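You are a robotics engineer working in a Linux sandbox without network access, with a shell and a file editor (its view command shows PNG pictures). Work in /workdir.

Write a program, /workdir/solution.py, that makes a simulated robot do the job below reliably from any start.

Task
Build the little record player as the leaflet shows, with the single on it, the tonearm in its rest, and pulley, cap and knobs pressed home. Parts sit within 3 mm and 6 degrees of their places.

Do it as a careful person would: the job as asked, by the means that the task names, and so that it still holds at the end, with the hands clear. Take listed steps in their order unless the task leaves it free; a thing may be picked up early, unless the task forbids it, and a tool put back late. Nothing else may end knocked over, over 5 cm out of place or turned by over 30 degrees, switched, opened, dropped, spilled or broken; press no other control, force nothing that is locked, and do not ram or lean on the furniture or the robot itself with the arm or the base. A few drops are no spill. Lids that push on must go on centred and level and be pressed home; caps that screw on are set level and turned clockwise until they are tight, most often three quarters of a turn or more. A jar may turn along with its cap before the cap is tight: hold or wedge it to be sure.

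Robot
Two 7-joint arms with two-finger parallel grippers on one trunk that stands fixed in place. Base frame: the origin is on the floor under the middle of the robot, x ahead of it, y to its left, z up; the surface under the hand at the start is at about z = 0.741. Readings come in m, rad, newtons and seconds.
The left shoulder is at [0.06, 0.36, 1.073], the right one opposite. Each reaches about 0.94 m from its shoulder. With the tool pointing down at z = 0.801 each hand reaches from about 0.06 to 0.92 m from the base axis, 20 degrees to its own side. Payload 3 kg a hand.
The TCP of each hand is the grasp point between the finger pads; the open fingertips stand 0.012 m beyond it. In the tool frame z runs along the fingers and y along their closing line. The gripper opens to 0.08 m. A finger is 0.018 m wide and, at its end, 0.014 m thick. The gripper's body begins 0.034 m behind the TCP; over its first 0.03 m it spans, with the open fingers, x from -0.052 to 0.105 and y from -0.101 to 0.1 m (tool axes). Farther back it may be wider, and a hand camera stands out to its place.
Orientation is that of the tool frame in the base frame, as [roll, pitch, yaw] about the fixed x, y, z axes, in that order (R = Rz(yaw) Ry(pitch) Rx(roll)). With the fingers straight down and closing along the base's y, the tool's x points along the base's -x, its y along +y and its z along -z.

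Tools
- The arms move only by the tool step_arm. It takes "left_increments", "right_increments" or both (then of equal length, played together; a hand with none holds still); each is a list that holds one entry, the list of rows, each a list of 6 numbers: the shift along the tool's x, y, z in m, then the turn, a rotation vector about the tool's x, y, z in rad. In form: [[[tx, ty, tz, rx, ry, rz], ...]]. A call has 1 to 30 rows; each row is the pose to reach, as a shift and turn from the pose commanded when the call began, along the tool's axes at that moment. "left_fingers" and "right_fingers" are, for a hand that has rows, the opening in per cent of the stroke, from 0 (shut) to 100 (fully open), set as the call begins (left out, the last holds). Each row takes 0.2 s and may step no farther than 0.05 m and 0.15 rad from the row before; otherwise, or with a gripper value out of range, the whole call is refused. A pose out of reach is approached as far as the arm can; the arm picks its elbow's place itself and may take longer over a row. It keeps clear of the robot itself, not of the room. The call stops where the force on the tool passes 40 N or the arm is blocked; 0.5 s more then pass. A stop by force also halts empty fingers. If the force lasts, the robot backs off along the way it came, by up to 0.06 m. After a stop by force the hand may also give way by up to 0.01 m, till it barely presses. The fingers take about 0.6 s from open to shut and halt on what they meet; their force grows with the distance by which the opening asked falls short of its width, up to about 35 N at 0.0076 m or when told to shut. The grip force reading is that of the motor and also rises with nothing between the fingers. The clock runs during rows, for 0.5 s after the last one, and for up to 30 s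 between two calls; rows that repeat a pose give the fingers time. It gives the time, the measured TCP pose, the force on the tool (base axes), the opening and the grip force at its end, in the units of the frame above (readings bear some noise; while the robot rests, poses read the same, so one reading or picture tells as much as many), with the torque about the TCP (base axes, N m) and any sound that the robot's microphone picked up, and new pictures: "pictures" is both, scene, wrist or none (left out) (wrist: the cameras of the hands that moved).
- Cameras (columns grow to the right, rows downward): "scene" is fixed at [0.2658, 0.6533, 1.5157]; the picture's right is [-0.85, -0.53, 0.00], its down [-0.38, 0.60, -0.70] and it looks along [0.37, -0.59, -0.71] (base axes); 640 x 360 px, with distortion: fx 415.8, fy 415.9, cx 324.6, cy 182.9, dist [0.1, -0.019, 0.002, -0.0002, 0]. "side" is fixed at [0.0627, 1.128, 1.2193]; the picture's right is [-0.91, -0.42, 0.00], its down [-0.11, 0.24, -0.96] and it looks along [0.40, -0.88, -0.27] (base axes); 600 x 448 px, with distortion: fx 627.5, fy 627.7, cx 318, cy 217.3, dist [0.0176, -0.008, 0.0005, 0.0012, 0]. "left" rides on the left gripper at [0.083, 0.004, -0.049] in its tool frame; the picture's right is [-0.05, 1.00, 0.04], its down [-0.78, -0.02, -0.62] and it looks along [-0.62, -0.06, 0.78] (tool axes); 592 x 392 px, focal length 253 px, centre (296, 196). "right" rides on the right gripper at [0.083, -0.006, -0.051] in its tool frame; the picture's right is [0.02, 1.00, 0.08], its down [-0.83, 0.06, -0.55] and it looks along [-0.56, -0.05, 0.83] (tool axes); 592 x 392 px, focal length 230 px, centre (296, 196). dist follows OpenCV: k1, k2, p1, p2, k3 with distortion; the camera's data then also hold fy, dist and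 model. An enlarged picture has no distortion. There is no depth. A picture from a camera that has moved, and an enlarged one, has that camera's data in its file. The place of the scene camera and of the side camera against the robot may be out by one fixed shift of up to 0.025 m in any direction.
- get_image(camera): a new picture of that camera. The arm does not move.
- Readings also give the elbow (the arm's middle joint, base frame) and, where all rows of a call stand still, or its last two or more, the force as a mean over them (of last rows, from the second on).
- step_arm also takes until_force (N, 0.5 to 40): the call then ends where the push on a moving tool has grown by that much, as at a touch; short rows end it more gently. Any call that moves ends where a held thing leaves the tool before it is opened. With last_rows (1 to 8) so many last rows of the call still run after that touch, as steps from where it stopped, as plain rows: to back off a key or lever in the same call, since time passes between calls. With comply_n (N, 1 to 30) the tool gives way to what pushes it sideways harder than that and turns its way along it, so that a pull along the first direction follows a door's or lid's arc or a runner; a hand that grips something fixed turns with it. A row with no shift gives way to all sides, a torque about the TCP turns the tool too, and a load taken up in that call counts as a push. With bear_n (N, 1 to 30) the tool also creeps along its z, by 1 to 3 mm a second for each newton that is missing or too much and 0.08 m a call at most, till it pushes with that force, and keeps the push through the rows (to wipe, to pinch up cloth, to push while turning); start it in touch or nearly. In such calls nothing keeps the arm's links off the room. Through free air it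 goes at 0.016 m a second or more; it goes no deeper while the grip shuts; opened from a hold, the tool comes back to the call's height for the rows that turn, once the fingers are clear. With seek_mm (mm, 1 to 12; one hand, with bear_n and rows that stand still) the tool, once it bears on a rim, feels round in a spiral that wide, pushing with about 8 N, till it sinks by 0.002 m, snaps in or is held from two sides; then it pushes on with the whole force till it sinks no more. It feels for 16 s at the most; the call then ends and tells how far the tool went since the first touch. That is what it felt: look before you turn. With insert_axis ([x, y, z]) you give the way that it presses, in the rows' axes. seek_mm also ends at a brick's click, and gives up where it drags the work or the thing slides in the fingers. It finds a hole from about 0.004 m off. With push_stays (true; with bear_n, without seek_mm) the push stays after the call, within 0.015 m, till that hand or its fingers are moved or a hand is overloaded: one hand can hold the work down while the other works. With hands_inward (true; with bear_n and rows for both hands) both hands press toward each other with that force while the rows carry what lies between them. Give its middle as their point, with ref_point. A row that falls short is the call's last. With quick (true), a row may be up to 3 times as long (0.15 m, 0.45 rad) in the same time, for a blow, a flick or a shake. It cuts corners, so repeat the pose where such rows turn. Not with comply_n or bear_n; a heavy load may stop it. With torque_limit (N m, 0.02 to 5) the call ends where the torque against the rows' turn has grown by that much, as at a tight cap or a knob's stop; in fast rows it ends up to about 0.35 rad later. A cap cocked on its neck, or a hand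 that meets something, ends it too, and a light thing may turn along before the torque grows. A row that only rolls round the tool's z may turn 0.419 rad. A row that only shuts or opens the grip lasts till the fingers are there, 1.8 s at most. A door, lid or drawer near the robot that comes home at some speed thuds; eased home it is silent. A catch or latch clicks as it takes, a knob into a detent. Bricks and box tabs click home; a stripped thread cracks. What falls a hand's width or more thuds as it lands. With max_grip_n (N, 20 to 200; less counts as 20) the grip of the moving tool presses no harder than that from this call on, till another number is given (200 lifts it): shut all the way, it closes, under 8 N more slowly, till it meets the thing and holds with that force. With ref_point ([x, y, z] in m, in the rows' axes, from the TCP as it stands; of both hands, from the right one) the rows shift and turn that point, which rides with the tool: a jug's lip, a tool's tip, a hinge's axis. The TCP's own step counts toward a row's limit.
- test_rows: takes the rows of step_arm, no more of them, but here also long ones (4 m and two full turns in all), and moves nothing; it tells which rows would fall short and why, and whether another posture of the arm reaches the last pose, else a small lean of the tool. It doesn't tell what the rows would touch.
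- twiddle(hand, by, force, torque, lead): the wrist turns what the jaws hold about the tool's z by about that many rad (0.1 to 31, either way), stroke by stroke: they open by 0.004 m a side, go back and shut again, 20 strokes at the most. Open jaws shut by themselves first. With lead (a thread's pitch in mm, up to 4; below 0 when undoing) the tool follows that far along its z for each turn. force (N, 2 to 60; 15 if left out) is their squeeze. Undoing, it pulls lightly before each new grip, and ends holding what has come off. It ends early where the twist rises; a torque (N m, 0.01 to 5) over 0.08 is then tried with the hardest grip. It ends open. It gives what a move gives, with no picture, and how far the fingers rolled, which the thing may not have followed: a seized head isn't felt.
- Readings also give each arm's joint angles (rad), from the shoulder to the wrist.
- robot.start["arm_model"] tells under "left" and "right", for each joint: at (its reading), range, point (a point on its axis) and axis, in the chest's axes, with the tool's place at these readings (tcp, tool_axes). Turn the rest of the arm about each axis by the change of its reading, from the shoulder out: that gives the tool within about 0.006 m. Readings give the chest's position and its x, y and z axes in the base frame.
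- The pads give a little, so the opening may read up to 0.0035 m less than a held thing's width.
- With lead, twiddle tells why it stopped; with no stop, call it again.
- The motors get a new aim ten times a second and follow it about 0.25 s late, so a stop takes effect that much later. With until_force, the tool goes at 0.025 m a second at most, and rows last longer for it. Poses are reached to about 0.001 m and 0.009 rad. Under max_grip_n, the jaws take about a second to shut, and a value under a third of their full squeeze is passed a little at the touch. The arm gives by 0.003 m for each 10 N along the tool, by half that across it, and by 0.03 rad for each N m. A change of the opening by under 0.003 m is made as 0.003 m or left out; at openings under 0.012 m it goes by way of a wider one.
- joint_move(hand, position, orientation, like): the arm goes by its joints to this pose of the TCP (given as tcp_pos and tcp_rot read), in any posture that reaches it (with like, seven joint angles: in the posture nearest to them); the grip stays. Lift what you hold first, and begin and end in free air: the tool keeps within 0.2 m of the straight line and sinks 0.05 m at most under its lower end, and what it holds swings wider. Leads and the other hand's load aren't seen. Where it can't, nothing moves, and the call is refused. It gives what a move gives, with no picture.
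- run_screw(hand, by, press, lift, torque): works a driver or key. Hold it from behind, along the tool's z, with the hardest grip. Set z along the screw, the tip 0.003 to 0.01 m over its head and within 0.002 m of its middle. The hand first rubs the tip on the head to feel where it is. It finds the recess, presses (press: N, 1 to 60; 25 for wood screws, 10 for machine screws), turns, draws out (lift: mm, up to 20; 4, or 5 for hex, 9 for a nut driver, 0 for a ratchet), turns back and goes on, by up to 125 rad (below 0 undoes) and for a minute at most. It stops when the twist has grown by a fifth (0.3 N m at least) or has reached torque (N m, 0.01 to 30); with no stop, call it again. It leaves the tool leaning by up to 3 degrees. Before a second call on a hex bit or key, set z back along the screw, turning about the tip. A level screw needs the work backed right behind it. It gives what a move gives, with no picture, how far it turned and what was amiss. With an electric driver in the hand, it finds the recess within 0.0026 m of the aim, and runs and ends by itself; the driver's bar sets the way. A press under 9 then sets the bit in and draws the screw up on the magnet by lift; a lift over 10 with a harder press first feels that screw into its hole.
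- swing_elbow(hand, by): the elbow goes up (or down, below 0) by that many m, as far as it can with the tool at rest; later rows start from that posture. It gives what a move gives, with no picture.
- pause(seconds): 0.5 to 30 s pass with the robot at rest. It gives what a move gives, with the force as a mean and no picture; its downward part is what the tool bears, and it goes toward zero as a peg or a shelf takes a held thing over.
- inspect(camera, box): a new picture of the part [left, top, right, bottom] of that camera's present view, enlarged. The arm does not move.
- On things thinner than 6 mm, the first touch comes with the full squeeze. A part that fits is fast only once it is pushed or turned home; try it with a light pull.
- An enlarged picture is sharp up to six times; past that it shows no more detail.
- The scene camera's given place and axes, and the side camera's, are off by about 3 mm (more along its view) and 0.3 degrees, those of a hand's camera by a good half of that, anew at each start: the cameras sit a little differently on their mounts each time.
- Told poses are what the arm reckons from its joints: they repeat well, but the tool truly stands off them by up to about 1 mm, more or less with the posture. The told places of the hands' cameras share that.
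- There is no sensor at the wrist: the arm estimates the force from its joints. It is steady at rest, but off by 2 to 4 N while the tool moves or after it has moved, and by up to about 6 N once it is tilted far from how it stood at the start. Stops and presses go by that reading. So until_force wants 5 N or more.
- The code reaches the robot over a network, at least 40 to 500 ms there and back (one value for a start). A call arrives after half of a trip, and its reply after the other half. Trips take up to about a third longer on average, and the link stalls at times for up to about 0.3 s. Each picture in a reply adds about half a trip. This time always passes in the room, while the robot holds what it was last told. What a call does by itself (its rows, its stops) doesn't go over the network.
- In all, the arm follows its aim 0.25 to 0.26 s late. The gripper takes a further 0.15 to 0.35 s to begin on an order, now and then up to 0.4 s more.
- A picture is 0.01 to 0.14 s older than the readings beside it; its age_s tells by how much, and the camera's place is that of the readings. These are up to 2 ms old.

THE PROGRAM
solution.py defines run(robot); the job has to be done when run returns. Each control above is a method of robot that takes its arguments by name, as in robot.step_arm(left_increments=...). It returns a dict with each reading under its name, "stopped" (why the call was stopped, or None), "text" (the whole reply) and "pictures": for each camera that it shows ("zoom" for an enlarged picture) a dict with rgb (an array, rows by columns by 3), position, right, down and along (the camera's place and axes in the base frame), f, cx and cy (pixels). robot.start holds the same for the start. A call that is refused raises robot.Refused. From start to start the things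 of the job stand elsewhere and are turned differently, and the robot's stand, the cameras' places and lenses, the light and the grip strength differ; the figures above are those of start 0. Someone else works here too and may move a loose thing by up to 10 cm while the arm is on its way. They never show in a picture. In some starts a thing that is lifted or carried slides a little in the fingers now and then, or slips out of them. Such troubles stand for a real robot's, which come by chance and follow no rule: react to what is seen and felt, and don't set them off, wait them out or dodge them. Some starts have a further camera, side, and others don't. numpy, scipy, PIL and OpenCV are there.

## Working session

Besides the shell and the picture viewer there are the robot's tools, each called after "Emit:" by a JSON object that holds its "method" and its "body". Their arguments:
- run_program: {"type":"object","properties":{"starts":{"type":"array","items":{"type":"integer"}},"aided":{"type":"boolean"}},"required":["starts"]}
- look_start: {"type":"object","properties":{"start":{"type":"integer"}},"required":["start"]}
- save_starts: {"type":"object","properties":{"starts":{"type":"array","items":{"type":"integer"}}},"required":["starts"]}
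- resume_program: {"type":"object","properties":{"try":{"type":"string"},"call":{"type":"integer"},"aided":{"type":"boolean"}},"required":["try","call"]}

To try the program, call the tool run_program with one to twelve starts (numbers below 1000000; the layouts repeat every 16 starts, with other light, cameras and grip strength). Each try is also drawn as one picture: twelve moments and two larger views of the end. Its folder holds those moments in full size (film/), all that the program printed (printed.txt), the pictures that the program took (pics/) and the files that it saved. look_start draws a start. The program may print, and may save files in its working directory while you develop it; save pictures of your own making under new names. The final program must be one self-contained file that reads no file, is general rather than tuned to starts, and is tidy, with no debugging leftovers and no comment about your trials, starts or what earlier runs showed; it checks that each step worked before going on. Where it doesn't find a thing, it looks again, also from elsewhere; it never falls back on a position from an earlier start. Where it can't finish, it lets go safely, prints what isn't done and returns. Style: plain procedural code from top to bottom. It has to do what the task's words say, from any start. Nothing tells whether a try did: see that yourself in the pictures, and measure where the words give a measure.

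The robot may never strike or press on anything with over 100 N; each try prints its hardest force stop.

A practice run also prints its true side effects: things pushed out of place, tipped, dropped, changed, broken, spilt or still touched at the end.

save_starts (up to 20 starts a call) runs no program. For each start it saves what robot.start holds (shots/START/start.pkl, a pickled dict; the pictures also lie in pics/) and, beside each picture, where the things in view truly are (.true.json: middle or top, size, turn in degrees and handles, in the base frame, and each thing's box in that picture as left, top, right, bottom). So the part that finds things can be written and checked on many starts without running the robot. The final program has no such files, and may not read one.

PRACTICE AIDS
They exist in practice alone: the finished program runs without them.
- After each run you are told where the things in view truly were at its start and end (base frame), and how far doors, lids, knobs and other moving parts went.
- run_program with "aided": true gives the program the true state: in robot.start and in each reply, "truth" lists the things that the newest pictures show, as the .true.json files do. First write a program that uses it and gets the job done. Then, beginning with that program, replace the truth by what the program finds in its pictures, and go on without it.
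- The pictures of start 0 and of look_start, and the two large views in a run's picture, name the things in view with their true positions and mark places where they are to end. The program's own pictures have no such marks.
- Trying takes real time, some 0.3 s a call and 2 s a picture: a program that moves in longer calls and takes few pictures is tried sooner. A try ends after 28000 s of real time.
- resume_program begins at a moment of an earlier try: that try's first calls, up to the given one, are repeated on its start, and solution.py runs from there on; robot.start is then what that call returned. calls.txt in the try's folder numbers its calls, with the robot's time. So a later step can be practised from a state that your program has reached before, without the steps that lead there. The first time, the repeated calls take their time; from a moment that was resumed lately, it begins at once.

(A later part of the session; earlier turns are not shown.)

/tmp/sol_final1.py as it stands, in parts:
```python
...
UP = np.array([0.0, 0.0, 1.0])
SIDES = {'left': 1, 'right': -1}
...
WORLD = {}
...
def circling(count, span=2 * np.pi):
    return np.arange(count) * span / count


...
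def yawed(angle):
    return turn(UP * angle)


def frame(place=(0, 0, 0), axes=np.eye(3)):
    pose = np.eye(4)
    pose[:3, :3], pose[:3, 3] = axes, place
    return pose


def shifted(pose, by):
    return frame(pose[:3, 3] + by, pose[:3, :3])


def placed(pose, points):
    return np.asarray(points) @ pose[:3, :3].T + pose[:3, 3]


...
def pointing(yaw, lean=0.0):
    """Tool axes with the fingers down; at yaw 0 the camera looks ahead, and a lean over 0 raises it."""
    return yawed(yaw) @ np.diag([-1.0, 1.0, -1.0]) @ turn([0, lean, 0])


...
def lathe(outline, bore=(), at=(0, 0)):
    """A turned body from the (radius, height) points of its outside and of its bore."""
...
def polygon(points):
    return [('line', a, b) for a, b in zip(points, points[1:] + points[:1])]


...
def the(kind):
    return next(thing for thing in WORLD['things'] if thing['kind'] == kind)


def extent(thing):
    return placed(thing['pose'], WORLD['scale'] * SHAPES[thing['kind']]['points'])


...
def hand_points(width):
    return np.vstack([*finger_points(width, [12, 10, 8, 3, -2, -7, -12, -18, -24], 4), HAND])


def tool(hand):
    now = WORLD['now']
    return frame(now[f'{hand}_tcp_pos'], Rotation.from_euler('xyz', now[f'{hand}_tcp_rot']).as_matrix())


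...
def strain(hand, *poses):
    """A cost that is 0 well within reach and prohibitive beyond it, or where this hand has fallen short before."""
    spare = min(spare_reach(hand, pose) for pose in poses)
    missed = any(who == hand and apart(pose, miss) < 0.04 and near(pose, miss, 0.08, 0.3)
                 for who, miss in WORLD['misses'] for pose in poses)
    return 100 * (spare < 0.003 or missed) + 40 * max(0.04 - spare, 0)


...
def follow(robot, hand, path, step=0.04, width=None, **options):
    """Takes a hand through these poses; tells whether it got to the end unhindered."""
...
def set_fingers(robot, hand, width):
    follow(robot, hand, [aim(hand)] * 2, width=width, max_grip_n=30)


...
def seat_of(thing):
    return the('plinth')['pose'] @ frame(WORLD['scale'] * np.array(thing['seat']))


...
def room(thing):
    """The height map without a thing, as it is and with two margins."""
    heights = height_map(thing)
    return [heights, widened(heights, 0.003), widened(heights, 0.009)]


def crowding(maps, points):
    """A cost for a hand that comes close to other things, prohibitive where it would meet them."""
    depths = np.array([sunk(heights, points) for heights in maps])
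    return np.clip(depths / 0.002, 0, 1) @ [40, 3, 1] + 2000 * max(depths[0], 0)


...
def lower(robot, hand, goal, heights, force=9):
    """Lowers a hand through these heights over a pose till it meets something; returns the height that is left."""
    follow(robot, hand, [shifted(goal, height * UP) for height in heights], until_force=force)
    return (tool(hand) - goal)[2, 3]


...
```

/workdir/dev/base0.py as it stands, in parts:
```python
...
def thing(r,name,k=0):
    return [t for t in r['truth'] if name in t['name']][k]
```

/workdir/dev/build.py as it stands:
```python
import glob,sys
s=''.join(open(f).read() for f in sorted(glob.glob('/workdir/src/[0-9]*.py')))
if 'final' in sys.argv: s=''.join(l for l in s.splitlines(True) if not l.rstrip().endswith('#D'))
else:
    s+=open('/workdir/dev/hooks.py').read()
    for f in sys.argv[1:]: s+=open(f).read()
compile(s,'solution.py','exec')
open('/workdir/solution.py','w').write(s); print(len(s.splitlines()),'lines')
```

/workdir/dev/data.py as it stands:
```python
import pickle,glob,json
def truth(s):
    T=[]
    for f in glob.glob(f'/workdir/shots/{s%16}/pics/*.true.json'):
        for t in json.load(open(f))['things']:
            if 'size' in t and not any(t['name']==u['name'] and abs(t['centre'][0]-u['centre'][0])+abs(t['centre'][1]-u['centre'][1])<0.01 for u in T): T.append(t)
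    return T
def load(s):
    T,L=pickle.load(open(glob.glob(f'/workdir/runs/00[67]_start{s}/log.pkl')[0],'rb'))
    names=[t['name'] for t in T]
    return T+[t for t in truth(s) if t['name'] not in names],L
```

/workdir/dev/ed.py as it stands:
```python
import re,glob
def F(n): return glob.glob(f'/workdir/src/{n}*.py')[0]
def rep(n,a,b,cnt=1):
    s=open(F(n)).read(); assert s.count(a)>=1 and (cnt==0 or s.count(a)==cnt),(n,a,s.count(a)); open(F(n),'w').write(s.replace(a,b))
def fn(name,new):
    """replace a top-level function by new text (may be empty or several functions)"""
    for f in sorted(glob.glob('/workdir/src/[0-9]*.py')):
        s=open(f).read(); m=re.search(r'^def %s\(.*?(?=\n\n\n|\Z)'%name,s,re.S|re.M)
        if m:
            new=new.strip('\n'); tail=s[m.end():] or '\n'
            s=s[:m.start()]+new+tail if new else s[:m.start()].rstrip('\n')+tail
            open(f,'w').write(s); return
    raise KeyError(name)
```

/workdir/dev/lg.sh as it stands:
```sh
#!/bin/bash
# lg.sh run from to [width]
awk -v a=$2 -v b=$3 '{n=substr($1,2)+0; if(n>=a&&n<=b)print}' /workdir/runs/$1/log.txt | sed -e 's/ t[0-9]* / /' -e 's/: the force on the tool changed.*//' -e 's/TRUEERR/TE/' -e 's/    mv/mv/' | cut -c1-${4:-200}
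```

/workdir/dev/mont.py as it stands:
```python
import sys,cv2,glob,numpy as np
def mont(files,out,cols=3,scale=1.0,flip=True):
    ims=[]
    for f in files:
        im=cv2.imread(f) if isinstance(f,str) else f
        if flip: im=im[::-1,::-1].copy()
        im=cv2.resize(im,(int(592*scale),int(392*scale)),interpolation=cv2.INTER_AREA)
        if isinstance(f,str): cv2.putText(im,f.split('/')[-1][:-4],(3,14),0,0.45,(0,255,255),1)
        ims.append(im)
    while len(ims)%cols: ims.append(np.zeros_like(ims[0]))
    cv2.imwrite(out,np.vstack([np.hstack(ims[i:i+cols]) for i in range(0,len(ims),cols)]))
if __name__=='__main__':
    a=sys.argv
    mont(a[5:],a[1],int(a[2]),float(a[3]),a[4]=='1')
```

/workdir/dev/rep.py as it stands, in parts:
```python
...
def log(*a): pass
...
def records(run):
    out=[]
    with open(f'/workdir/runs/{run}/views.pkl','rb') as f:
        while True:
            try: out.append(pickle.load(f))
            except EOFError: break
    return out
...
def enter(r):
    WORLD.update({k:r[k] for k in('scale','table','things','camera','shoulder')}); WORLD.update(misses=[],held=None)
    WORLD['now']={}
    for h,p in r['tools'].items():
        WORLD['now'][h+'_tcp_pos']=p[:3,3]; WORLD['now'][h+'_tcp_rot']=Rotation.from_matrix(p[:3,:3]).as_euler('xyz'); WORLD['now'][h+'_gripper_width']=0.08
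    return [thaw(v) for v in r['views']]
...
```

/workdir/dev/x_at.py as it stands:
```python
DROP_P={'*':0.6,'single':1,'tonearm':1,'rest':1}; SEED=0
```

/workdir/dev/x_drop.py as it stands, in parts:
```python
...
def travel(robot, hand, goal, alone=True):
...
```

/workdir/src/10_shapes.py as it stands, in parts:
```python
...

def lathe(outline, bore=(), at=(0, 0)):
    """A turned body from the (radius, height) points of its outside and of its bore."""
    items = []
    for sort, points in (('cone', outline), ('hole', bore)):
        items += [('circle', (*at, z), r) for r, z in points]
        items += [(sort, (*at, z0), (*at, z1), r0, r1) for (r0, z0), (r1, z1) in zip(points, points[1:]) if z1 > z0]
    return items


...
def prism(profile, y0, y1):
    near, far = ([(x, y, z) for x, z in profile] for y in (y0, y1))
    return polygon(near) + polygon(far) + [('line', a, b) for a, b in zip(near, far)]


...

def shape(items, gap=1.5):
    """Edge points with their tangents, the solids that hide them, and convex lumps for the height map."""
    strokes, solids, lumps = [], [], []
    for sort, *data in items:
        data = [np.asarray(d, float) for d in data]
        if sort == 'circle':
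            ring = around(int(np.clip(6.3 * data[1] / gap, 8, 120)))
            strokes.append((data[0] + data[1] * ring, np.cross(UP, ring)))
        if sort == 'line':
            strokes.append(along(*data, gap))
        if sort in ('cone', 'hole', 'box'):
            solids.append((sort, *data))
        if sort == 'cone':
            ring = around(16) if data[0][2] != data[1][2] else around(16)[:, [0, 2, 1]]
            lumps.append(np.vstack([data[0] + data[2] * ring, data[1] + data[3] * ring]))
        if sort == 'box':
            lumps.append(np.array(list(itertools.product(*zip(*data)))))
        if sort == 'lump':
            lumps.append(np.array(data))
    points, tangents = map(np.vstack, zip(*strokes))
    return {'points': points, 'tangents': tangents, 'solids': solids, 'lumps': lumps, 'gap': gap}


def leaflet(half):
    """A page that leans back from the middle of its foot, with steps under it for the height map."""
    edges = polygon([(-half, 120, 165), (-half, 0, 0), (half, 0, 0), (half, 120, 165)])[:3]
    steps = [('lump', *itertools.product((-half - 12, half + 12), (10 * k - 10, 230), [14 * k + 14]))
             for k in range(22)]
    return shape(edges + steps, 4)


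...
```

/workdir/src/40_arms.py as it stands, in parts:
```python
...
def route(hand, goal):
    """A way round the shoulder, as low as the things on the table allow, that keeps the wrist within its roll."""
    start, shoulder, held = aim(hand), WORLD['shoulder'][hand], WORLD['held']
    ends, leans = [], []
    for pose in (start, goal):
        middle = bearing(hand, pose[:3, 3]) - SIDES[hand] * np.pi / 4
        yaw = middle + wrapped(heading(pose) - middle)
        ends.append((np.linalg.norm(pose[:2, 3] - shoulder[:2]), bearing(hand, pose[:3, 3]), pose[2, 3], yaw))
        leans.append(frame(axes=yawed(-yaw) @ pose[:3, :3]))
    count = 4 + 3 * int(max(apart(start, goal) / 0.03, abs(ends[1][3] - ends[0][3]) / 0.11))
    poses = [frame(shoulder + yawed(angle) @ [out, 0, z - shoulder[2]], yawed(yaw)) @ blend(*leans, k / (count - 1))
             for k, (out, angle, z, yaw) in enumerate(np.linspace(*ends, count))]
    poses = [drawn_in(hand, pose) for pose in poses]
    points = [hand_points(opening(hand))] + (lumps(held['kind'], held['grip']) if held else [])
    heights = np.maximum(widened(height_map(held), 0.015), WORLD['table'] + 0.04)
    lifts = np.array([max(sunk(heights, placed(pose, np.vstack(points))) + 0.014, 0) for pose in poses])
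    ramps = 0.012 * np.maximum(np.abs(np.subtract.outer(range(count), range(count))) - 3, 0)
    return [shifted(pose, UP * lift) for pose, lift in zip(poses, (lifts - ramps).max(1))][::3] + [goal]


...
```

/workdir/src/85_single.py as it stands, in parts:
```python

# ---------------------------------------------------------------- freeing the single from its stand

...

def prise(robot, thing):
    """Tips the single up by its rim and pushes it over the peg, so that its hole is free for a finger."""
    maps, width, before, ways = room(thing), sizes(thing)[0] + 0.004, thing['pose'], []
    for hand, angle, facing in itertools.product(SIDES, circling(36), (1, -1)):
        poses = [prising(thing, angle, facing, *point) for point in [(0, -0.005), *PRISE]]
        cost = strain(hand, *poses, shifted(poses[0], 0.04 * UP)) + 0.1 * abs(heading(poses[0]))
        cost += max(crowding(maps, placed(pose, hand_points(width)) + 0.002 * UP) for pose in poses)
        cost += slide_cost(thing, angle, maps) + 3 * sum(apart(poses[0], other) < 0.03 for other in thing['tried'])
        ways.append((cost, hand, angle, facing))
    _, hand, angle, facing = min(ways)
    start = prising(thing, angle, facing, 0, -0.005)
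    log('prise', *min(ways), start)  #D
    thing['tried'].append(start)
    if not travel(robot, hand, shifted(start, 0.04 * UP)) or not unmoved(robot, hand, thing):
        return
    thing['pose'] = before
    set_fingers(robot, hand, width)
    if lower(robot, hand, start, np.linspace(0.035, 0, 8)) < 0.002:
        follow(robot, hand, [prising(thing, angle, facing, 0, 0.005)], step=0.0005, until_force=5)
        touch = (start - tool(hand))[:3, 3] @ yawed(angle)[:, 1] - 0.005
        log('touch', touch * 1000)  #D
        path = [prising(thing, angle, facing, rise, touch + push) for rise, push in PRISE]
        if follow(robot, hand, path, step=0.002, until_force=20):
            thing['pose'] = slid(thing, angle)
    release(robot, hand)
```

View /workdir/view/m.png

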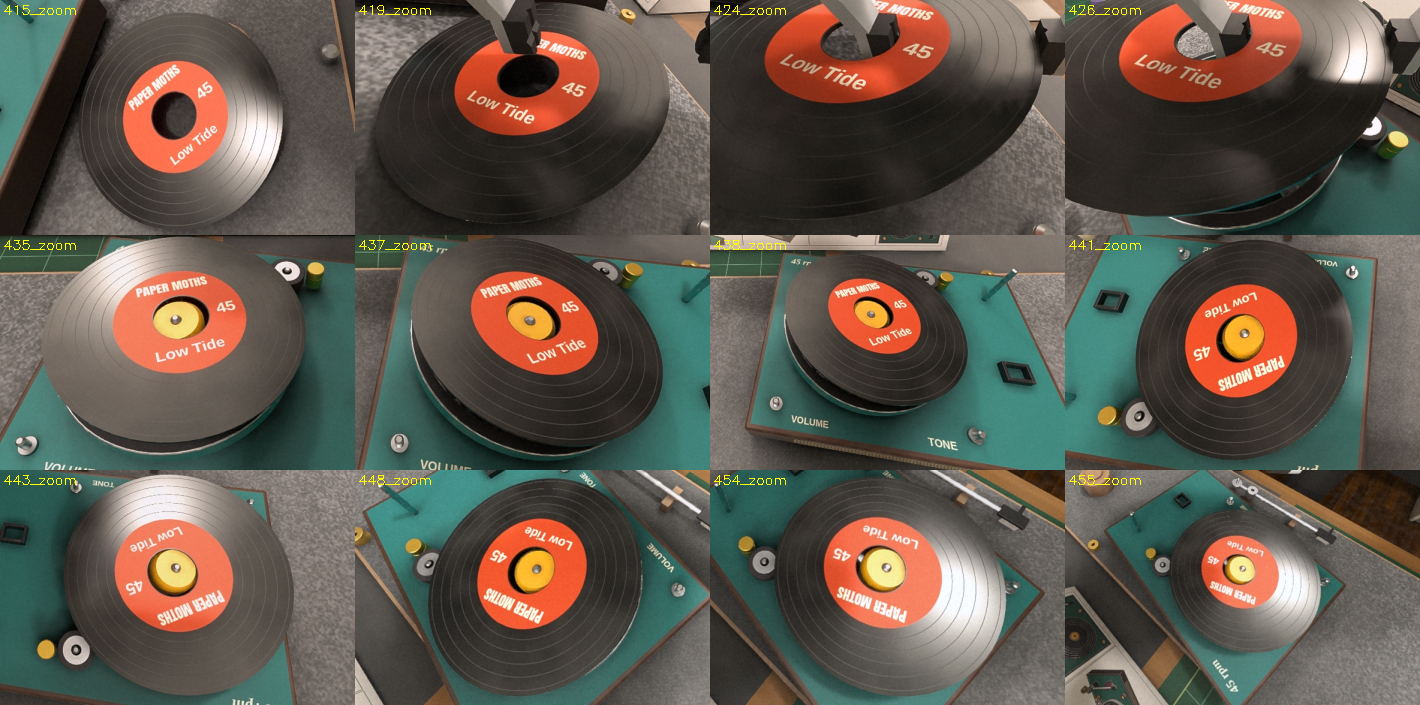

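```bash
cd /workdir && cat >> src/85_single.py <<'EOF'


def nudge(robot, thing):
    """Pushes the single by its rim, with the sides of both fingers, till its hole slips over the adaptor."""
    seat, maps, ways = seat_of(thing), room(thing), []
    offset = (thing['pose'] - seat)[:3, 3] * [1, 1, 0]
    for swing, width, facing, lean in itertools.product(np.linspace(-0.4, 0.4, 9), (0.08, 0.05, 0.02), (1, -1),
                                                        (-0.3, 0, 0.3)):
        yaw = np.arctan2(offset[1], offset[0]) + swing
        rim = seat[:3, 3] + yawed(yaw)[:, 0] * np.sqrt((87.4 * WORLD['scale']) ** 2 - (width / 2) ** 2)
        goal = frame(rim, pointing(yaw + np.pi * (facing < 0), lean)) @ frame([-0.01 * facing, 0, -0.006])
        start = shifted(goal, offset + 0.005 * yawed(yaw)[:, 0])
        cost = max(crowding(maps, placed(pose, hand_points(width))) for pose in (start, goal))
        cost += 3 * abs(swing) + 3 * abs(lean) - 20 * width
        ways += [(cost + strain(hand, goal, shifted(start, 0.04 * UP)), hand, start, goal, width) for hand in SIDES]
    cost, hand, start, goal, width = min(ways, key=first)
    log('NUDGE', offset * 1000, cost, hand, start, goal, width)  #D
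    if travel(robot, hand, shifted(start, 0.04 * UP)):
        set_fingers(robot, hand, width)
        if lower(robot, hand, start, np.linspace(0.035, 0, 8)) < 0.003:
            follow(robot, hand, [goal], step=0.001, until_force=7)
        back = shifted(start, (tool(hand) - start)[2, 3] * UP)
        follow(robot, hand, [back, shifted(back, 0.04 * UP)], step=0.012)
EOF
python - <<'EOF'
import sys; sys.path.insert(0,'/workdir/dev')
from ed import *
rep('85','freeing the single from its stand','moving the single while its hole is filled')
rep('90',"""            prise(robot, thing)
""","""            prise(robot, thing)
        elif kind == 'single' and aside < 0.016:
            nudge(robot, thing)
""")
rep('10','def lathe(outline, bore=(), at=(0, 0)):','def lathe(outside, bore=(), at=(0, 0)):')
rep('10',"(('cone', outline), ('hole', bore))","(('cone', outside), ('hole', bore))")
rep('10',"""    near, far = ([(x, y, z) for x, z in profile] for y in (y0, y1))
    return polygon(near) + polygon(far) + [('line', a, b) for a, b in zip(near, far)]""","""    front, back = ([(x, y, z) for x, z in profile] for y in (y0, y1))
    return polygon(front) + polygon(back) + [('line', a, b) for a, b in zip(front, back)]""")
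rep('40',"[shifted(pose, UP * lift) for pose, lift in zip(","[shifted(pose, UP * rise) for pose, rise in zip(")
s=open(F('10')).read(); a=s.index('def shape'); b=s.index('def leaflet')
body=s[a:b].replace('solids, lumps = ','solids, hulls = ').replace('lumps.append','hulls.append').replace("'lumps': lumps","'lumps': hulls")
open(F('10'),'w').write(s[:a]+body+s[b:])
EOF
cat > dev/x_perch.py <<'EOF'

# stress test: the single is first let go beside its seat
_insert = insert
PERCH = {'done': False}
def insert(robot, hand, goal, rise, spiral):
    if WORLD['held']['kind'] == 'single' and not PERCH['done']:
        PERCH['done'] = True
        rng = np.random.default_rng(int(1e7 * abs(robot.start['left_tcp_pos'][0])))
        by = yawed(rng.uniform(0, 6.28))[:, 0] * rng.choice([0.005, 0.006, 0.008, 0.012])
        log('PERCH', by * 1000)
        goal = shifted(goal, by + 0.002 * UP)
    return _insert(robot, hand, goal, rise, spiral)
EOF
python dev/build.py dev/x_perch.py; cat dev/rep.py | head -40; cat dev/t_prise.py | head -30
```

```text
1846 lines
"""replay helpers for a run folder"""
from off import *
import json,os
def log(*a): pass
def dev_draw(*a): pass
def dev_error(*a): return ''
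def records(run):
    out=[]
    with open(f'/workdir/runs/{run}/views.pkl','rb') as f:
        while True:
            try: out.append(pickle.load(f))
            except EOFError: break
    return out
def thaw(v):
    v=dict(v); v['rgb']=cv2.imdecode(v['rgb'],1); v['open']=cv2.imdecode(v['open'],0); v['blurs']={}; v['edges']=edge_field(blurred(v,1.0)); return v
def enter(r):
    WORLD.update({k:r[k] for k in('scale','table','things','camera','shoulder')}); WORLD.update(misses=[],held=None)
    WORLD['now']={}
    for h,p in r['tools'].items():
        WORLD['now'][h+'_tcp_pos']=p[:3,3]; WORLD['now'][h+'_tcp_rot']=Rotation.from_matrix(p[:3,:3]).as_euler('xyz'); WORLD['now'][h+'_gripper_width']=0.08
    return [thaw(v) for v in r['views']]
def fmt(x):
    if isinstance(x, np.ndarray) and x.shape == (4, 4):
        return '<%.1f %.1f %.1f y%.1f t%.1f>' % (*(x[:3, 3] * 1000), np.degrees(heading(x)), np.degrees(tilt(x)))
    if isinstance(x, np.ndarray): return '[' + ' '.join('%.3g' % round(v, 2) for v in x.ravel()) + ']'
    if isinstance(x, (float, np.floating)): return '%.4g' % round(x, 4)
    return str(x)
def P(*a): print(*map(fmt,a),flush=True)
from t_plan import *
off.log=P; off.travel=lambda *a: False
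for run in sys.argv[1:]:
    try:
        R=[r for r in records(run) if r['tag']=='id' and r['items'][0][0]=='single' and any(t['kind']=='single' and 'seat' in t for t in r['things'])][0]
    except IndexError: continue
    enter(R); th=the('single'); th['pose']=R['items'][0][1]; print(run,end=' '); t=time.time(); prise(None,th)
    m=room(th); print('   ',' '.join('%d'%slide_cost(th,a,m) for a in circling(36)),'%.1fs'%(time.time()-t))
```

```bash
cd /workdir/dev && cat off.py | head -20; cat > t_nudge.py <<'EOF'
from t_plan import *
out=[]
off.log=lambda *a: out.append('%d%s%d'%(a[2],a[3][0],a[6]*100)); off.travel=lambda *a: False
for run in sys.argv[1:]:
    R=[r for r in records(run) if r['tag']=='id' and r['items'][0][0]=='rest' and any(t['kind']=='single' and t.get('mounted') for t in r['things'])][0]
    enter(R); th=the('single'); t=time.time(); out.clear()
    for a in circling(24):
        th['pose']=shifted(seat_of(th),yawed(a)[:,0]*0.008+0.009*UP); nudge(None,th)
    print(run,' '.join(out),'%.1fs'%((time.time()-t)/24))
EOF
python t_nudge.py 026_start50 026_start58 026_start61 026_start62 026_start63
```

```text
"""offline helpers: load src pieces, make views from logged data"""
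import glob,sys,pickle,time
import numpy as np
for f in sorted(glob.glob('/workdir/src/[0-9]*.py')): exec(compile(open(f).read(),f,'exec'))
from data import load
from mont import mont
NAMES={'record player plinth':'plinth','idler wheel':'idler','white bearing ring':'ring','spoked platter':'platter','yellow single adaptor':'adaptor','vinyl single':'single','arm pillar':'pillar','red arm rest':'rest','tonearm':'tonearm','brass counterweight':'weight','motor pulley':'pulley','steel pivot cap':'cap','cream knob':'knob','record player leaflet':'leaflet','record player project board':'board'}
def mk(l):
    tag,hand,(t,R),pic,width=l[:5]
    v=view_of(pic,frame(t,R),width,np.eye(4)); v['tag']=tag; v['hand']=hand
    return v
def setup(T):
    sc=T[0]['size'][0]/290*0.5+[t for t in T if 'board' in t['name']][0]['size'][0]/820*0.5
    out=[]
    for t in T:
        k=NAMES.get(t['name'])
        if k in(None,'leaflet'): continue
        c=np.array(t['centre']); R=yawed(np.radians(t['yaw']))
        if k=='plinth': c[2]=t['foot_top_z'][0]+46*sc
        if k=='board': c[2]=t['foot_top_z'][0]+10*sc; WORLD['table']=t['foot_top_z'][0]
026_start50 0l8 1l8 0l8 0l8 0l8 0l5 0r8 0l8 0r8 0r8 0r8 0l8 0l8 1l8 1l8 1l8 1l8 1l8 1l8 1l8 1l8 1r8 1l2 0l8 0.1s
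026_start58 0l8 1l2 1l5 1l8 1r8 1r8 2r5 1r8 1r8 1l8 0l8 0l5 0l8 0l5 0l8 0l8 0l5 1l5 0r8 0l8 0r8 1l8 0l5 0r5 0.1s
026_start61 1l8 1l5 0l8 2l8 1l5 2l8 2l8 2l8 1l8 1r2 1l8 0l8 0l8 0l8 0l8 0l8 0l8 0l8 0l8 0r8 0l8 0l8 1l8 1l8 0.1s
026_start62 0l8 0l8 0l8 1l5 1l8 1r8 1r5 0r8 1r8 0r8 0r8 0l8 0l2 1l8 0l8 1l8 1l8 1l8 1l8 2l8 1l8 1l5 1l5 1l5 0.1s
026_start63 1l8 1l8 1l8 1l8 1l8 1l8 0l8 0l8 0l8 0l8 0l8 0l8 0l8 0l8 0l8 0l8 0l8 0l8 0l5 0l8 0l8 0l8 1l8 0l8 0.1s
```

Emit:
{"method": "run_program", "body": {"starts": [66,77,78,79,80,81,82,83], "aided": true}}

```text
start 66: the program ran to its end; ended at 1150 s after 588 calls; force stops 0; side effects: none; picture: runs/028_start66/film.png
truly, at the start (base frame, m): record player plinth middle [0.684, 0.013, 0.794], turned -93.0 degrees; idler wheel middle [0.524, 0.276, 0.753], turned -35.0 degrees; white bearing ring middle [0.471, 0.184, 0.75], turned -127.0 degrees; spoked platter middle [0.672, 0.308, 0.756], turned -129.0 degrees; yellow single adaptor middle [0.503, 0.18, 0.755], turned 68.0 degrees; vinyl single middle [0.73, -0.241, 0.782], turned -51.0 degrees; arm pillar middle [0.483, -0.093, 0.753], turned -164.0 degrees; red arm rest middle [0.493, -0.132, 0.758], turned -177.0 degrees; tonearm middle [0.53, 0.025, 0.771], turned -173.0 degrees; brass counterweight middle [0.804, -0.132, 0.755], turned 80.0 degrees; motor pulley middle [0.612, 0.192, 0.755], turned 22.0 degrees; steel pivot cap middle [0.747, -0.335, 0.756], turned 128.0 degrees; cream knob middle [0.529, -0.21, 0.756], turned -38.0 degrees; cream knob middle [0.554, -0.175, 0.756], turned 46.0 degrees; record player project board middle [0.647, 0.019, 0.763], turned -83.0 degrees; record player leaflet middle [0.94, 0.119, 0.872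], turned -85.0 degrees
truly, at the end (base frame, m): record player plinth middle [0.685, 0.013, 0.794], turned -93.0 degrees; idler wheel middle [0.749, -0.019, 0.803], turned -38.0 degrees; white bearing ring middle [0.687, 0.05, 0.794], turned -144.0 degrees; spoked platter middle [0.687, 0.05, 0.805], turned -144.0 degrees; yellow single adaptor middle [0.686, 0.05, 0.818], turned 65.0 degrees; vinyl single middle [0.686, 0.05, 0.813], turned -69.0 degrees; arm pillar middle [0.739, -0.087, 0.804], turned -168.0 degrees; red arm rest middle [0.656, -0.083, 0.809], turned -93.0 degrees; tonearm middle [0.688, -0.089, 0.827], turned -93.0 degrees; brass counterweight middle [0.771, -0.089, 0.833], turned 92.0 degrees; motor pulley middle [0.751, -0.041, 0.803], turned -140.0 degrees; steel pivot cap middle [0.739, -0.087, 0.839], turned 124.0 degrees; cream knob middle [0.603, -0.031, 0.8], turned -26.0 degrees; cream knob middle [0.611, 0.128, 0.8], turned -2.0 degrees
JUDGE tonearm [-0.4 -0.3 -2] t0 y0.0
calls 588 pics 196 real 1833 cpu 127
The record player is built.

start 77: the program ran to its end; ended at 1222 s after 606 calls; force stops 0; side effects: none; picture: runs/028_start77/film.png
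truly, at the start (base frame, m): record player plinth middle [0.737, 0.017, 0.802], turned -88.0 degrees; idler wheel middle [0.66, 0.233, 0.757], turned 91.0 degrees; white bearing ring middle [0.556, 0.245, 0.756], turned 47.0 degrees; spoked platter middle [0.775, 0.329, 0.76], turned 79.0 degrees; yellow single adaptor middle [0.551, 0.157, 0.759], turned -16.0 degrees; vinyl single middle [0.75, -0.3, 0.788], turned -109.0 degrees; arm pillar middle [0.656, -0.191, 0.767], turned 89.0 degrees; red arm rest middle [0.531, -0.046, 0.772], turned 34.0 degrees; tonearm middle [0.564, 0.006, 0.776], turned -178.0 degrees; brass counterweight middle [0.65, -0.299, 0.759], turned -75.0 degrees; motor pulley middle [0.643, 0.287, 0.759], turned -138.0 degrees; steel pivot cap middle [0.546, -0.232, 0.76], turned -147.0 degrees; cream knob middle [0.84, -0.242, 0.76], turned -69.0 degrees; cream knob middle [0.69, -0.375, 0.76], turned 71.0 degrees; record player project board middle [0.689, -0.011, 0.768], turned -88.0 degrees
truly, at the end (base frame, m): record player plinth middle [0.737, 0.017, 0.802], turned -88.0 degrees; idler wheel middle [0.81, -0.012, 0.811], turned 93.0 degrees; white bearing ring middle [0.736, 0.057, 0.801], turned 39.0 degrees; spoked platter middle [0.735, 0.057, 0.813], turned 76.0 degrees; yellow single adaptor middle [0.735, 0.057, 0.828], turned -16.0 degrees; vinyl single middle [0.735, 0.057, 0.822], turned -130.0 degrees; arm pillar middle [0.806, -0.086, 0.812], turned 91.0 degrees; red arm rest middle [0.716, -0.089, 0.817], turned 92.0 degrees; tonearm middle [0.75, -0.092, 0.837], turned -88.0 degrees; brass counterweight middle [0.839, -0.084, 0.844], turned -72.0 degrees; motor pulley middle [0.813, -0.034, 0.811], turned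 170.0 degrees; steel pivot cap middle [0.806, -0.085, 0.85], turned -145.0 degrees; cream knob middle [0.647, 0.134, 0.808], turned -66.0 degrees; cream knob middle [0.653, -0.038, 0.808], turned 73.0 degrees
JUDGE all tight
calls 606 pics 203 real 2055 cpu 163
The record player is built.

start 78: the program ran to its end; ended at 1402 s after 650 calls; force stops 0; side effects: none; picture: runs/028_start78/film.png
truly, at the start (base frame, m): record player plinth middle [0.554, 0.066, 0.786], turned -80.0 degrees; idler wheel middle [0.357, 0.309, 0.745], turned -89.0 degrees; white bearing ring middle [0.593, 0.307, 0.744], turned 142.0 degrees; spoked platter middle [0.543, 0.426, 0.747], turned -56.0 degrees; yellow single adaptor middle [0.421, 0.212, 0.746], turned -175.0 degrees; vinyl single middle [0.587, -0.218, 0.774], turned -61.0 degrees; arm pillar middle [0.484, -0.314, 0.754], turned 5.0 degrees; red arm rest middle [0.345, 0.03, 0.749], turned 36.0 degrees; tonearm middle [0.403, 0.078, 0.761], turned -6.0 degrees; brass counterweight middle [0.674, -0.199, 0.746], turned -163.0 degrees; motor pulley middle [0.446, 0.289, 0.746], turned 52.0 degrees; steel pivot cap middle [0.393, -0.231, 0.747], turned 109.0 degrees; cream knob middle [0.396, -0.35, 0.743], turned 102.0 degrees; cream knob middle [0.45, -0.359, 0.738], turned -51.0 degrees; record player leaflet middle [0.802, 0.186, 0.868], turned -83.0 degrees; record player project board middle [0.518, 0.052, 0.754], turned -86.0 degrees
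truly, at the end (base frame, m): record player plinth middle [0.554, 0.066, 0.786], turned -80.0 degrees; idler wheel middle [0.626, 0.049, 0.795], turned -93.0 degrees; white bearing ring middle [0.548, 0.102, 0.786], turned 139.0 degrees; spoked platter middle [0.548, 0.103, 0.797], turned -64.0 degrees; yellow single adaptor middle [0.548, 0.103, 0.811], turned -177.0 degrees; vinyl single middle [0.548, 0.103, 0.805], turned -65.0 degrees; arm pillar middle [0.632, -0.02, 0.796], turned -2.0 degrees; red arm rest middle [0.549, -0.035, 0.801], turned 100.0 degrees; tonearm middle [0.581, -0.034, 0.819], turned -80.0 degrees; brass counterweight middle [0.663, -0.015, 0.826], turned -147.0 degrees; motor pulley middle [0.632, 0.028, 0.795], turned 117.0 degrees; steel pivot cap middle [0.632, -0.02, 0.831], turned 103.0 degrees; cream knob middle [0.455, 0.162, 0.792], turned 157.0 degrees; cream knob middle [0.484, 0.003, 0.792], turned -51.0 degrees; purple band t-shirt middle [0.665, 0.658, 0.774], its own corners (two of the hem, then the upper outer ends) [[0.535, 0.65, 0.735], [0.671, 0.683, 0.732], [0.57, 0.529, 0.732], [0.582, 0.717, 0.732]], the middle of its top edge [0.795, 0.637, 0.736], 13% lying open
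JUDGE tonearm [-0.1 0.5 -1.9] t0 y0.0
calls 650 pics 227 real 2093 cpu 166
The record player is built.

start 79: the program ran to its end; ended at 1538 s after 618 calls; force stops 0; side effects: none; picture: runs/028_start79/film.png
truly, at the start (base frame, m): record player plinth middle [0.737, 0.064, 0.795], turned -101.0 degrees; idler wheel middle [0.571, 0.371, 0.751], turned -36.0 degrees; white bearing ring middle [0.546, 0.288, 0.75], turned -41.0 degrees; spoked platter middle [0.701, 0.367, 0.754], turned 112.0 degrees; yellow single adaptor middle [0.566, 0.205, 0.752], turned 10.0 degrees; vinyl single middle [0.774, -0.232, 0.781], turned 71.0 degrees; arm pillar middle [0.548, -0.312, 0.751], turned 28.0 degrees; red arm rest middle [0.574, -0.228, 0.766], turned 69.0 degrees; tonearm middle [0.583, 0.083, 0.769], turned -12.0 degrees; brass counterweight middle [0.556, -0.111, 0.753], turned 70.0 degrees; motor pulley middle [0.535, 0.135, 0.752], turned 83.0 degrees; steel pivot cap middle [0.656, -0.16, 0.754], turned -55.0 degrees; cream knob middle [0.643, -0.236, 0.754], turned -52.0 degrees; cream knob middle [0.698, -0.134, 0.754], turned 134.0 degrees; record player project board middle [0.699, 0.049, 0.761], turned -86.0 degrees
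truly, at the end (base frame, m): record player plinth middle [0.737, 0.064, 0.795], turned -101.0 degrees; idler wheel middle [0.801, 0.019, 0.804], turned -91.0 degrees; white bearing ring middle [0.745, 0.103, 0.794], turned -37.0 degrees; spoked platter middle [0.745, 0.103, 0.806], turned 107.0 degrees; yellow single adaptor middle [0.745, 0.102, 0.821], turned 15.0 degrees; vinyl single middle [0.745, 0.102, 0.815], turned 157.0 degrees; arm pillar middle [0.78, -0.051, 0.805], turned 32.0 degrees; red arm rest middle [0.693, -0.034, 0.81], turned 79.0 degrees; tonearm middle [0.725, -0.045, 0.83], turned -101.0 degrees; brass counterweight middle [0.813, -0.058, 0.837], turned 74.0 degrees; motor pulley middle [0.799, -0.004, 0.804], turned 137.0 degrees; steel pivot cap middle [0.78, -0.051, 0.842], turned -52.0 degrees; cream knob middle [0.644, 0.03, 0.801], turned -40.0 degrees; cream knob middle [0.677, 0.198, 0.801], turned 34.0 degrees
JUDGE tonearm [-0.5 -0.2 -2] t0 y0.0
calls 618 pics 210 real 2488 cpu 239
The record player is built.

start 80: the program ran to its end; ended at 1031 s after 564 calls; force stops 0; side effects: none; picture: runs/028_start80/film.png
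truly, at the start (base frame, m): record player plinth middle [0.624, -0.043, 0.797], turned -90.0 degrees; idler wheel middle [0.466, 0.268, 0.755], turned 49.0 degrees; white bearing ring middle [0.456, 0.204, 0.754], turned -23.0 degrees; spoked platter middle [0.644, 0.223, 0.758], turned 167.0 degrees; yellow single adaptor middle [0.47, 0.152, 0.757], turned -76.0 degrees; vinyl single middle [0.642, -0.3, 0.785], turned -104.0 degrees; arm pillar middle [0.441, -0.213, 0.765], turned -116.0 degrees; red arm rest middle [0.417, -0.446, 0.76], turned -120.0 degrees; tonearm middle [0.471, -0.009, 0.773], turned -180.0 degrees; brass counterweight middle [0.484, 0.308, 0.757], turned -11.0 degrees; motor pulley middle [0.588, -0.38, 0.757], turned 40.0 degrees; steel pivot cap middle [0.589, -0.223, 0.758], turned -4.0 degrees; cream knob middle [0.422, -0.276, 0.749], turned 144.0 degrees; cream knob middle [0.453, -0.373, 0.758], turned -7.0 degrees; record player project board middle [0.589, -0.029, 0.765], turned -90.0 degrees; record player leaflet middle [0.907, 0.164, 0.878], turned -98.0 degrees
truly, at the end (base frame, m): record player plinth middle [0.625, -0.044, 0.797], turned -90.0 degrees; idler wheel middle [0.692, -0.073, 0.806], turned 49.0 degrees; white bearing ring middle [0.625, -0.006, 0.797], turned -23.0 degrees; spoked platter middle [0.624, -0.006, 0.808], turned 164.0 degrees; yellow single adaptor middle [0.625, -0.005, 0.822], turned -78.0 degrees; vinyl single middle [0.624, -0.005, 0.817], turned -103.0 degrees; arm pillar middle [0.686, -0.142, 0.807], turned -116.0 degrees; red arm rest middle [0.601, -0.143, 0.812], turned -90.0 degrees; tonearm middle [0.634, -0.147, 0.831], turned -90.0 degrees; brass counterweight middle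 [0.718, -0.142, 0.837], turned -11.0 degrees; motor pulley middle [0.695, -0.095, 0.806], turned 108.0 degrees; steel pivot cap middle [0.686, -0.142, 0.842], turned -19.0 degrees; cream knob middle [0.544, 0.069, 0.804], turned 129.0 degrees; cream knob middle [0.544, -0.093, 0.804], turned 22.0 degrees
JUDGE all tight
calls 564 pics 193 real 1740 cpu 132
The record player is built.

start 81: the program ran to its end; ended at 1051 s after 550 calls; force stops 0; side effects: none; picture: runs/028_start81/film.png
truly, at the start (base frame, m): record player plinth middle [0.621, 0.137, 0.803], turned -88.0 degrees; idler wheel middle [0.383, 0.359, 0.759], turned 90.0 degrees; white bearing ring middle [0.432, 0.46, 0.758], turned 5.0 degrees; spoked platter middle [0.547, 0.384, 0.761], turned -71.0 degrees; yellow single adaptor middle [0.46, 0.294, 0.76], turned 68.0 degrees; vinyl single middle [0.649, -0.159, 0.789], turned 104.0 degrees; arm pillar middle [0.463, -0.24, 0.768], turned -37.0 degrees; red arm rest middle [0.51, -0.207, 0.774], turned 22.0 degrees; tonearm middle [0.444, 0.13, 0.777], turned -174.0 degrees; brass counterweight middle [0.68, -0.26, 0.76], turned -10.0 degrees; motor pulley middle [0.383, 0.472, 0.76], turned 83.0 degrees; steel pivot cap middle [0.439, -0.145, 0.761], turned 81.0 degrees; cream knob middle [0.412, 0.055, 0.761], turned -104.0 degrees; cream knob middle [0.448, -0.096, 0.761], turned 106.0 degrees; record player project board middle [0.569, 0.121, 0.769], turned -84.0 degrees
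truly, at the end (base frame, m): record player plinth middle [0.621, 0.137, 0.803], turned -88.0 degrees; idler wheel middle [0.692, 0.109, 0.812], turned 92.0 degrees; white bearing ring middle [0.619, 0.176, 0.802], turned 5.0 degrees; spoked platter middle [0.619, 0.177, 0.814], turned -73.0 degrees; yellow single adaptor middle [0.619, 0.177, 0.828], turned 68.0 degrees; vinyl single middle [0.618, 0.177, 0.823], turned 89.0 degrees; arm pillar middle [0.689, 0.036, 0.813], turned -34.0 degrees; red arm rest middle [0.601, 0.032, 0.818], turned 92.0 degrees; tonearm middle [0.634, 0.029, 0.837], turned -88.0 degrees; brass counterweight middle [0.722, 0.037, 0.844], turned -8.0 degrees; motor pulley middle [0.696, 0.087, 0.811], turned -89.0 degrees; steel pivot cap middle [0.689, 0.036, 0.85], turned 84.0 degrees; cream knob middle [0.531, 0.252, 0.809], turned -117.0 degrees; cream knob middle [0.538, 0.083, 0.809], turned 124.0 degrees; purple band t-shirt middle [0.695, 0.732, 0.787], its own corners (two of the hem, then the upper outer ends) [[0.564, 0.719, 0.748], [0.7, 0.757, 0.745], [0.604, 0.6, 0.745], [0.61, 0.788, 0.745]], the middle of its top edge [0.825, 0.716, 0.749], 13% lying open
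JUDGE tonearm [-0.7 0 -2.5] t0 y0.0
calls 550 pics 191 real 1711 cpu 129
The record player is built.

start 82: the program ran to its end; ended at 1147 s after 607 calls; force stops 0; side effects: none; picture: runs/028_start82/film.png
truly, at the start (base frame, m): record player plinth middle [0.684, 0.013, 0.794], turned -93.0 degrees; idler wheel middle [0.524, 0.276, 0.753], turned -35.0 degrees; white bearing ring middle [0.471, 0.184, 0.75], turned -127.0 degrees; spoked platter middle [0.672, 0.308, 0.756], turned -129.0 degrees; yellow single adaptor middle [0.503, 0.18, 0.755], turned 68.0 degrees; vinyl single middle [0.73, -0.241, 0.782], turned -51.0 degrees; arm pillar middle [0.483, -0.093, 0.753], turned -164.0 degrees; red arm rest middle [0.493, -0.132, 0.758], turned -177.0 degrees; tonearm middle [0.53, 0.025, 0.771], turned -173.0 degrees; brass counterweight middle [0.804, -0.132, 0.755], turned 80.0 degrees; motor pulley middle [0.612, 0.192, 0.755], turned 22.0 degrees; steel pivot cap middle [0.747, -0.335, 0.756], turned 128.0 degrees; cream knob middle [0.529, -0.21, 0.756], turned -38.0 degrees; cream knob middle [0.554, -0.175, 0.756], turned 46.0 degrees; record player project board middle [0.647, 0.019, 0.763], turned -83.0 degrees
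truly, at the end (base frame, m): record player plinth middle [0.684, 0.012, 0.794], turned -94.0 degrees; idler wheel middle [0.747, -0.021, 0.803], turned -38.0 degrees; white bearing ring middle [0.686, 0.049, 0.794], turned -149.0 degrees; spoked platter middle [0.686, 0.049, 0.805], turned -124.0 degrees; yellow single adaptor middle [0.686, 0.049, 0.818], turned 66.0 degrees; vinyl single middle [0.687, 0.049, 0.813], turned -66.0 degrees; arm pillar middle [0.737, -0.089, 0.804], turned -167.0 degrees; red arm rest middle [0.654, -0.084, 0.809], turned -93.0 degrees; tonearm middle [0.686, -0.09, 0.827], turned -93.0 degrees; brass counterweight middle [0.769, -0.09, 0.833], turned 76.0 degrees; motor pulley middle [0.749, -0.042, 0.803], turned 67.0 degrees; steel pivot cap middle [0.737, -0.088, 0.839], turned 125.0 degrees; cream knob middle [0.601, -0.031, 0.8], turned -25.0 degrees; cream knob middle [0.611, 0.128, 0.8], turned 8.0 degrees
JUDGE all tight
calls 607 pics 201 real 1856 cpu 128
The record player is built.

start 83: the program ran to its end; ended at 1171 s after 583 calls; force stops 0; side effects: wj amp nut1 tipped; picture: runs/028_start83/film.png
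truly, at the start (base frame, m): record player plinth middle [0.641, 0.001, 0.802], turned -105.0 degrees; idler wheel middle [0.546, 0.286, 0.758], turned -37.0 degrees; white bearing ring middle [0.722, 0.35, 0.757], turned -9.0 degrees; spoked platter middle [0.716, 0.235, 0.761], turned -87.0 degrees; yellow single adaptor middle [0.536, 0.206, 0.76], turned -128.0 degrees; vinyl single middle [0.637, -0.296, 0.789], turned 102.0 degrees; arm pillar middle [0.595, -0.441, 0.754], turned 172.0 degrees; red arm rest middle [0.456, -0.102, 0.773], turned 109.0 degrees; tonearm middle [0.495, 0.026, 0.777], turned 174.0 degrees; brass counterweight middle [0.443, -0.285, 0.76], turned -72.0 degrees; motor pulley middle [0.585, 0.348, 0.76], turned -152.0 degrees; steel pivot cap middle [0.508, -0.208, 0.761], turned 178.0 degrees; cream knob middle [0.516, -0.167, 0.761], turned 145.0 degrees; cream knob middle [0.43, -0.322, 0.761], turned 136.0 degrees; record player project board middle [0.614, -0.007, 0.769], turned -96.0 degrees; duster middle [0.739, -0.577, 0.759], its own corners [[0.684, -0.55, 0.756], [0.681, -0.632, 0.744], [0.826, -0.52, 0.744], [0.782, -0.443, 0.746]], 32% lying open
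truly, at the end (base frame, m): record player plinth middle [0.641, 0.001, 0.802], turned -105.0 degrees; idler wheel middle [0.701, -0.047, 0.811], turned -35.0 degrees; white bearing ring middle [0.652, 0.039, 0.801], turned -9.0 degrees; spoked platter middle [0.652, 0.039, 0.813], turned -90.0 degrees; yellow single adaptor middle [0.652, 0.039, 0.827], turned -128.0 degrees; vinyl single middle [0.652, 0.038, 0.822], turned 91.0 degrees; arm pillar middle [0.676, -0.114, 0.812], turned 140.0 degrees; red arm rest middle [0.591, -0.091, 0.817], turned 75.0 degrees; tonearm middle [0.623, -0.105, 0.836], turned -105.0 degrees; brass counterweight middle [0.708, -0.123, 0.843], turned -57.0 degrees; motor pulley middle [0.698, -0.069, 0.811], turned -170.0 degrees; steel pivot cap middle [0.676, -0.114, 0.849], turned 178.0 degrees; cream knob middle [0.59, 0.136, 0.808], turned 72.0 degrees; cream knob middle [0.547, -0.026, 0.808], turned 148.0 degrees
JUDGE ring [-0.4 0.8 -1.9] t0 y0; tonearm [-0.9 1 -2.6] t0 y0.0
calls 583 pics 203 real 2252 cpu 132
The record player is built.
```

```bash
cd /workdir && for s in 66 77 78 79 80 81 82 83; do echo "* $s"; grep -E "PERCH|NUDGE|== single|LOST" runs/028_start$s/log.txt | sed -e 's/ t[0-9]* / /' | cut -c1-130 | tail -n +3; done; n=$(grep NUDGE runs/028_start77/log.txt | head -1 | sed -E 's/#([0-9]+).*/\1/'); dev/lg.sh 028_start77 $n $((n+6)) 150
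```

```text
* 66
#346 PERCH [7.92 1.13 0]
#356 == single aside 9.01 above 10 angle 8.25
#356 NUDGE [8.57 2.78 0] 0.9 left <776.6 62.6 822.5 y7 t162.8> <763.0 59.2 822.5 y7 t162.8> 0.08
#366 == single aside 1.14 above -0.0815 angle 0.0601
* 77
#355 == single aside 291 above -43.1 angle 17.3
#365 PERCH [4.97 0.54 0]
#374 == single aside 5.79 above 11.1 angle 7.89
#374 NUDGE [5.64 1.28 0] 0.817 left <830.0 70.7 831.4 y7 t162.8> <819.4 68.8 831.4 y7 t162.8> 0.08
#385 == single aside 1.23 above -0.285 angle 0.34
* 78
#412 PERCH [-10.9 -5.01 0]
#422 == single aside 12.7 above 10.3 angle 9.13
#422 NUDGE [-10.6 -7 0] 0.91 left <463.3 48.2 812.1 y-147 t180.0> <478.1 58.0 812.1 y-147 t180.0> 0.08
#431 == single aside 0.82 above 0.0293 angle 0.29
* 79
#339 PERCH [2.33 7.65 0]
#349 == single aside 8.7 above 10.9 angle 8.49
#349 NUDGE [3.1 8.13 0] 0.115 left <780.8 197.0 821.3 y69 t180.0> <775.9 184.2 821.3 y69 t180.0> 0.08
#358 == single aside 0.951 above -0.22 angle 0.229
* 80
#324 PERCH [2.02 -7.74 0]
#334 == single aside 8.61 above 10.2 angle 8.39
#334 NUDGE [2.12 -8.35 0] 2.59 left <655.0 -93.2 825.7 y-70 t162.8> <651.2 -80.2 825.7 y-70 t162.8> 0.08
#344 == single aside 0.364 above -0.115 angle 0.268
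* 81
#316 PERCH [5.95 -0.77 0]
#325 == single aside 7.15 above 10.6 angle 7.8
#325 NUDGE [6.65 -2.63 0] 1.2 left <714.8 167.9 831.2 y-4 t162.8> <703.2 170.9 831.2 y-4 t162.8> 0.08
#334 == single aside 0.881 above -0.262 angle 0.471
* 82
#360 == single aside 263 above -40.4 angle 17
#370 PERCH [-5.11 -3.15 0]
#380 == single aside 4.98 above 10 angle 8.31
#380 NUDGE [-4.39 -2.36 0] 1.05 left <607.8 7.5 822.0 y-152 t162.8> <616.6 12.2 822.0 y-152 t162.8> 0.08
#391 == single aside 0.967 above -0.343 angle 0.405
* 83
#311 PERCH [-7.39 9.45 0]
#320 == single aside 14.9 above 11 angle 9.05
#320 NUDGE [-11 10.1 0] 0.9 right <565.4 93.9 831.1 y149 t162.8> <580.7 81.2 831.1 y149 t162.8> 0.08
#329 == single aside 0.451 above 0.0146 angle 0.185
#374 plinth 0.83 [-0.31 1.02 0.02] -0.0137
#374 == single aside 5.79 above 11.1 angle 7.89
#374 NUDGE [5.64 1.28 0] 0.817 left <830.0 70.7 831.4 y7 t162.8> <819.4 68.8 831.4 y7 t162.8> 0.08
#375mv r <428.1 -561.4 1093.2 y-29 t179.9> err [-0.38 -0.04 0.2] F [-0.5 -0.5 0] w76.5 g0 q -0.4 -0.4 -0.1 2.4 -0.1 1.1 0.1
#376mv l <830.7 71.2 869.3 y7 t163.0> err [0.73 0.55 -2.1] F [-0.8 1.6 0.7] w79.7 g0 q 0.3 1.0 0.1 1.1 -0.3 0.8 0.7
#377mv l <830.7 71.3 869.4 y7 t163.0> err [0.62 0.57 -1.68] F [-0.2 1.2 -0.1] w79.7 g0 q 0.3 1.0 0.1 1.1 -0.3 0.8 0.7
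#378mv l <830.2 71.4 830.6 y7 t163.0> err [0.23 0.75 -0.8] F [-0.5 2.4 0.6] w79.7 g0 q 0.3 1.1 0.1 1.1 -0.3 0.8 0.7
#379mv l <819.8 68.9 830.6 y7 t163.0> err [0.43 0.14 -0.8] F [0.3 1.9 -0.2] w79.7 g0 q 0.3 1.0 0.1 1.1 -0.3 0.7 0.7
#380mv l <830.0 71.6 869.4 y7 t162.5> err [0.03 0.95 -1.2] F [-0.2 1.9 0.4] w79.7 g0 q 0.3 1.0 0.1 1.1 -0.3 0.8 0.7
```

```bash
cd /workdir && python - <<'EOF'
import sys; sys.path.insert(0,'/workdir/dev')
from ed import *
rep('85',"""    offset = (thing['pose'] - seat)[:3, 3] * [1, 1, 0]
    for swing""","""    offset = (thing['pose'] - seat)[:3, 3] * [1, 1, 0]
    centre = np.r_[seat[:2, 3], extent(thing)[:, 2].min() + 0.0025]
    for swing""")
rep('85',"rim = seat[:3, 3] + yawed(yaw)[:, 0] *","rim = centre + yawed(yaw)[:, 0] *")
rep('85',"""    if travel(robot, hand, shifted(start, 0.04 * UP)):
        set_fingers(robot, hand, width)
        if lower""","""    if cost < 50 and travel(robot, hand, shifted(start, 0.04 * UP)):
        set_fingers(robot, hand, width)
        if lower""")
rep('90',"aside < 0.016:","aside < 0.016 + 0.01 * doubts:")
EOF
echo "DROP_P={'*':0.3,'single':0.4,'tonearm':0.5,'rest':0.4}; SEED=1" > dev/x_at.py; python dev/build.py dev/x_at.py dev/x_drop.py
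```

```text
1866 lines
```

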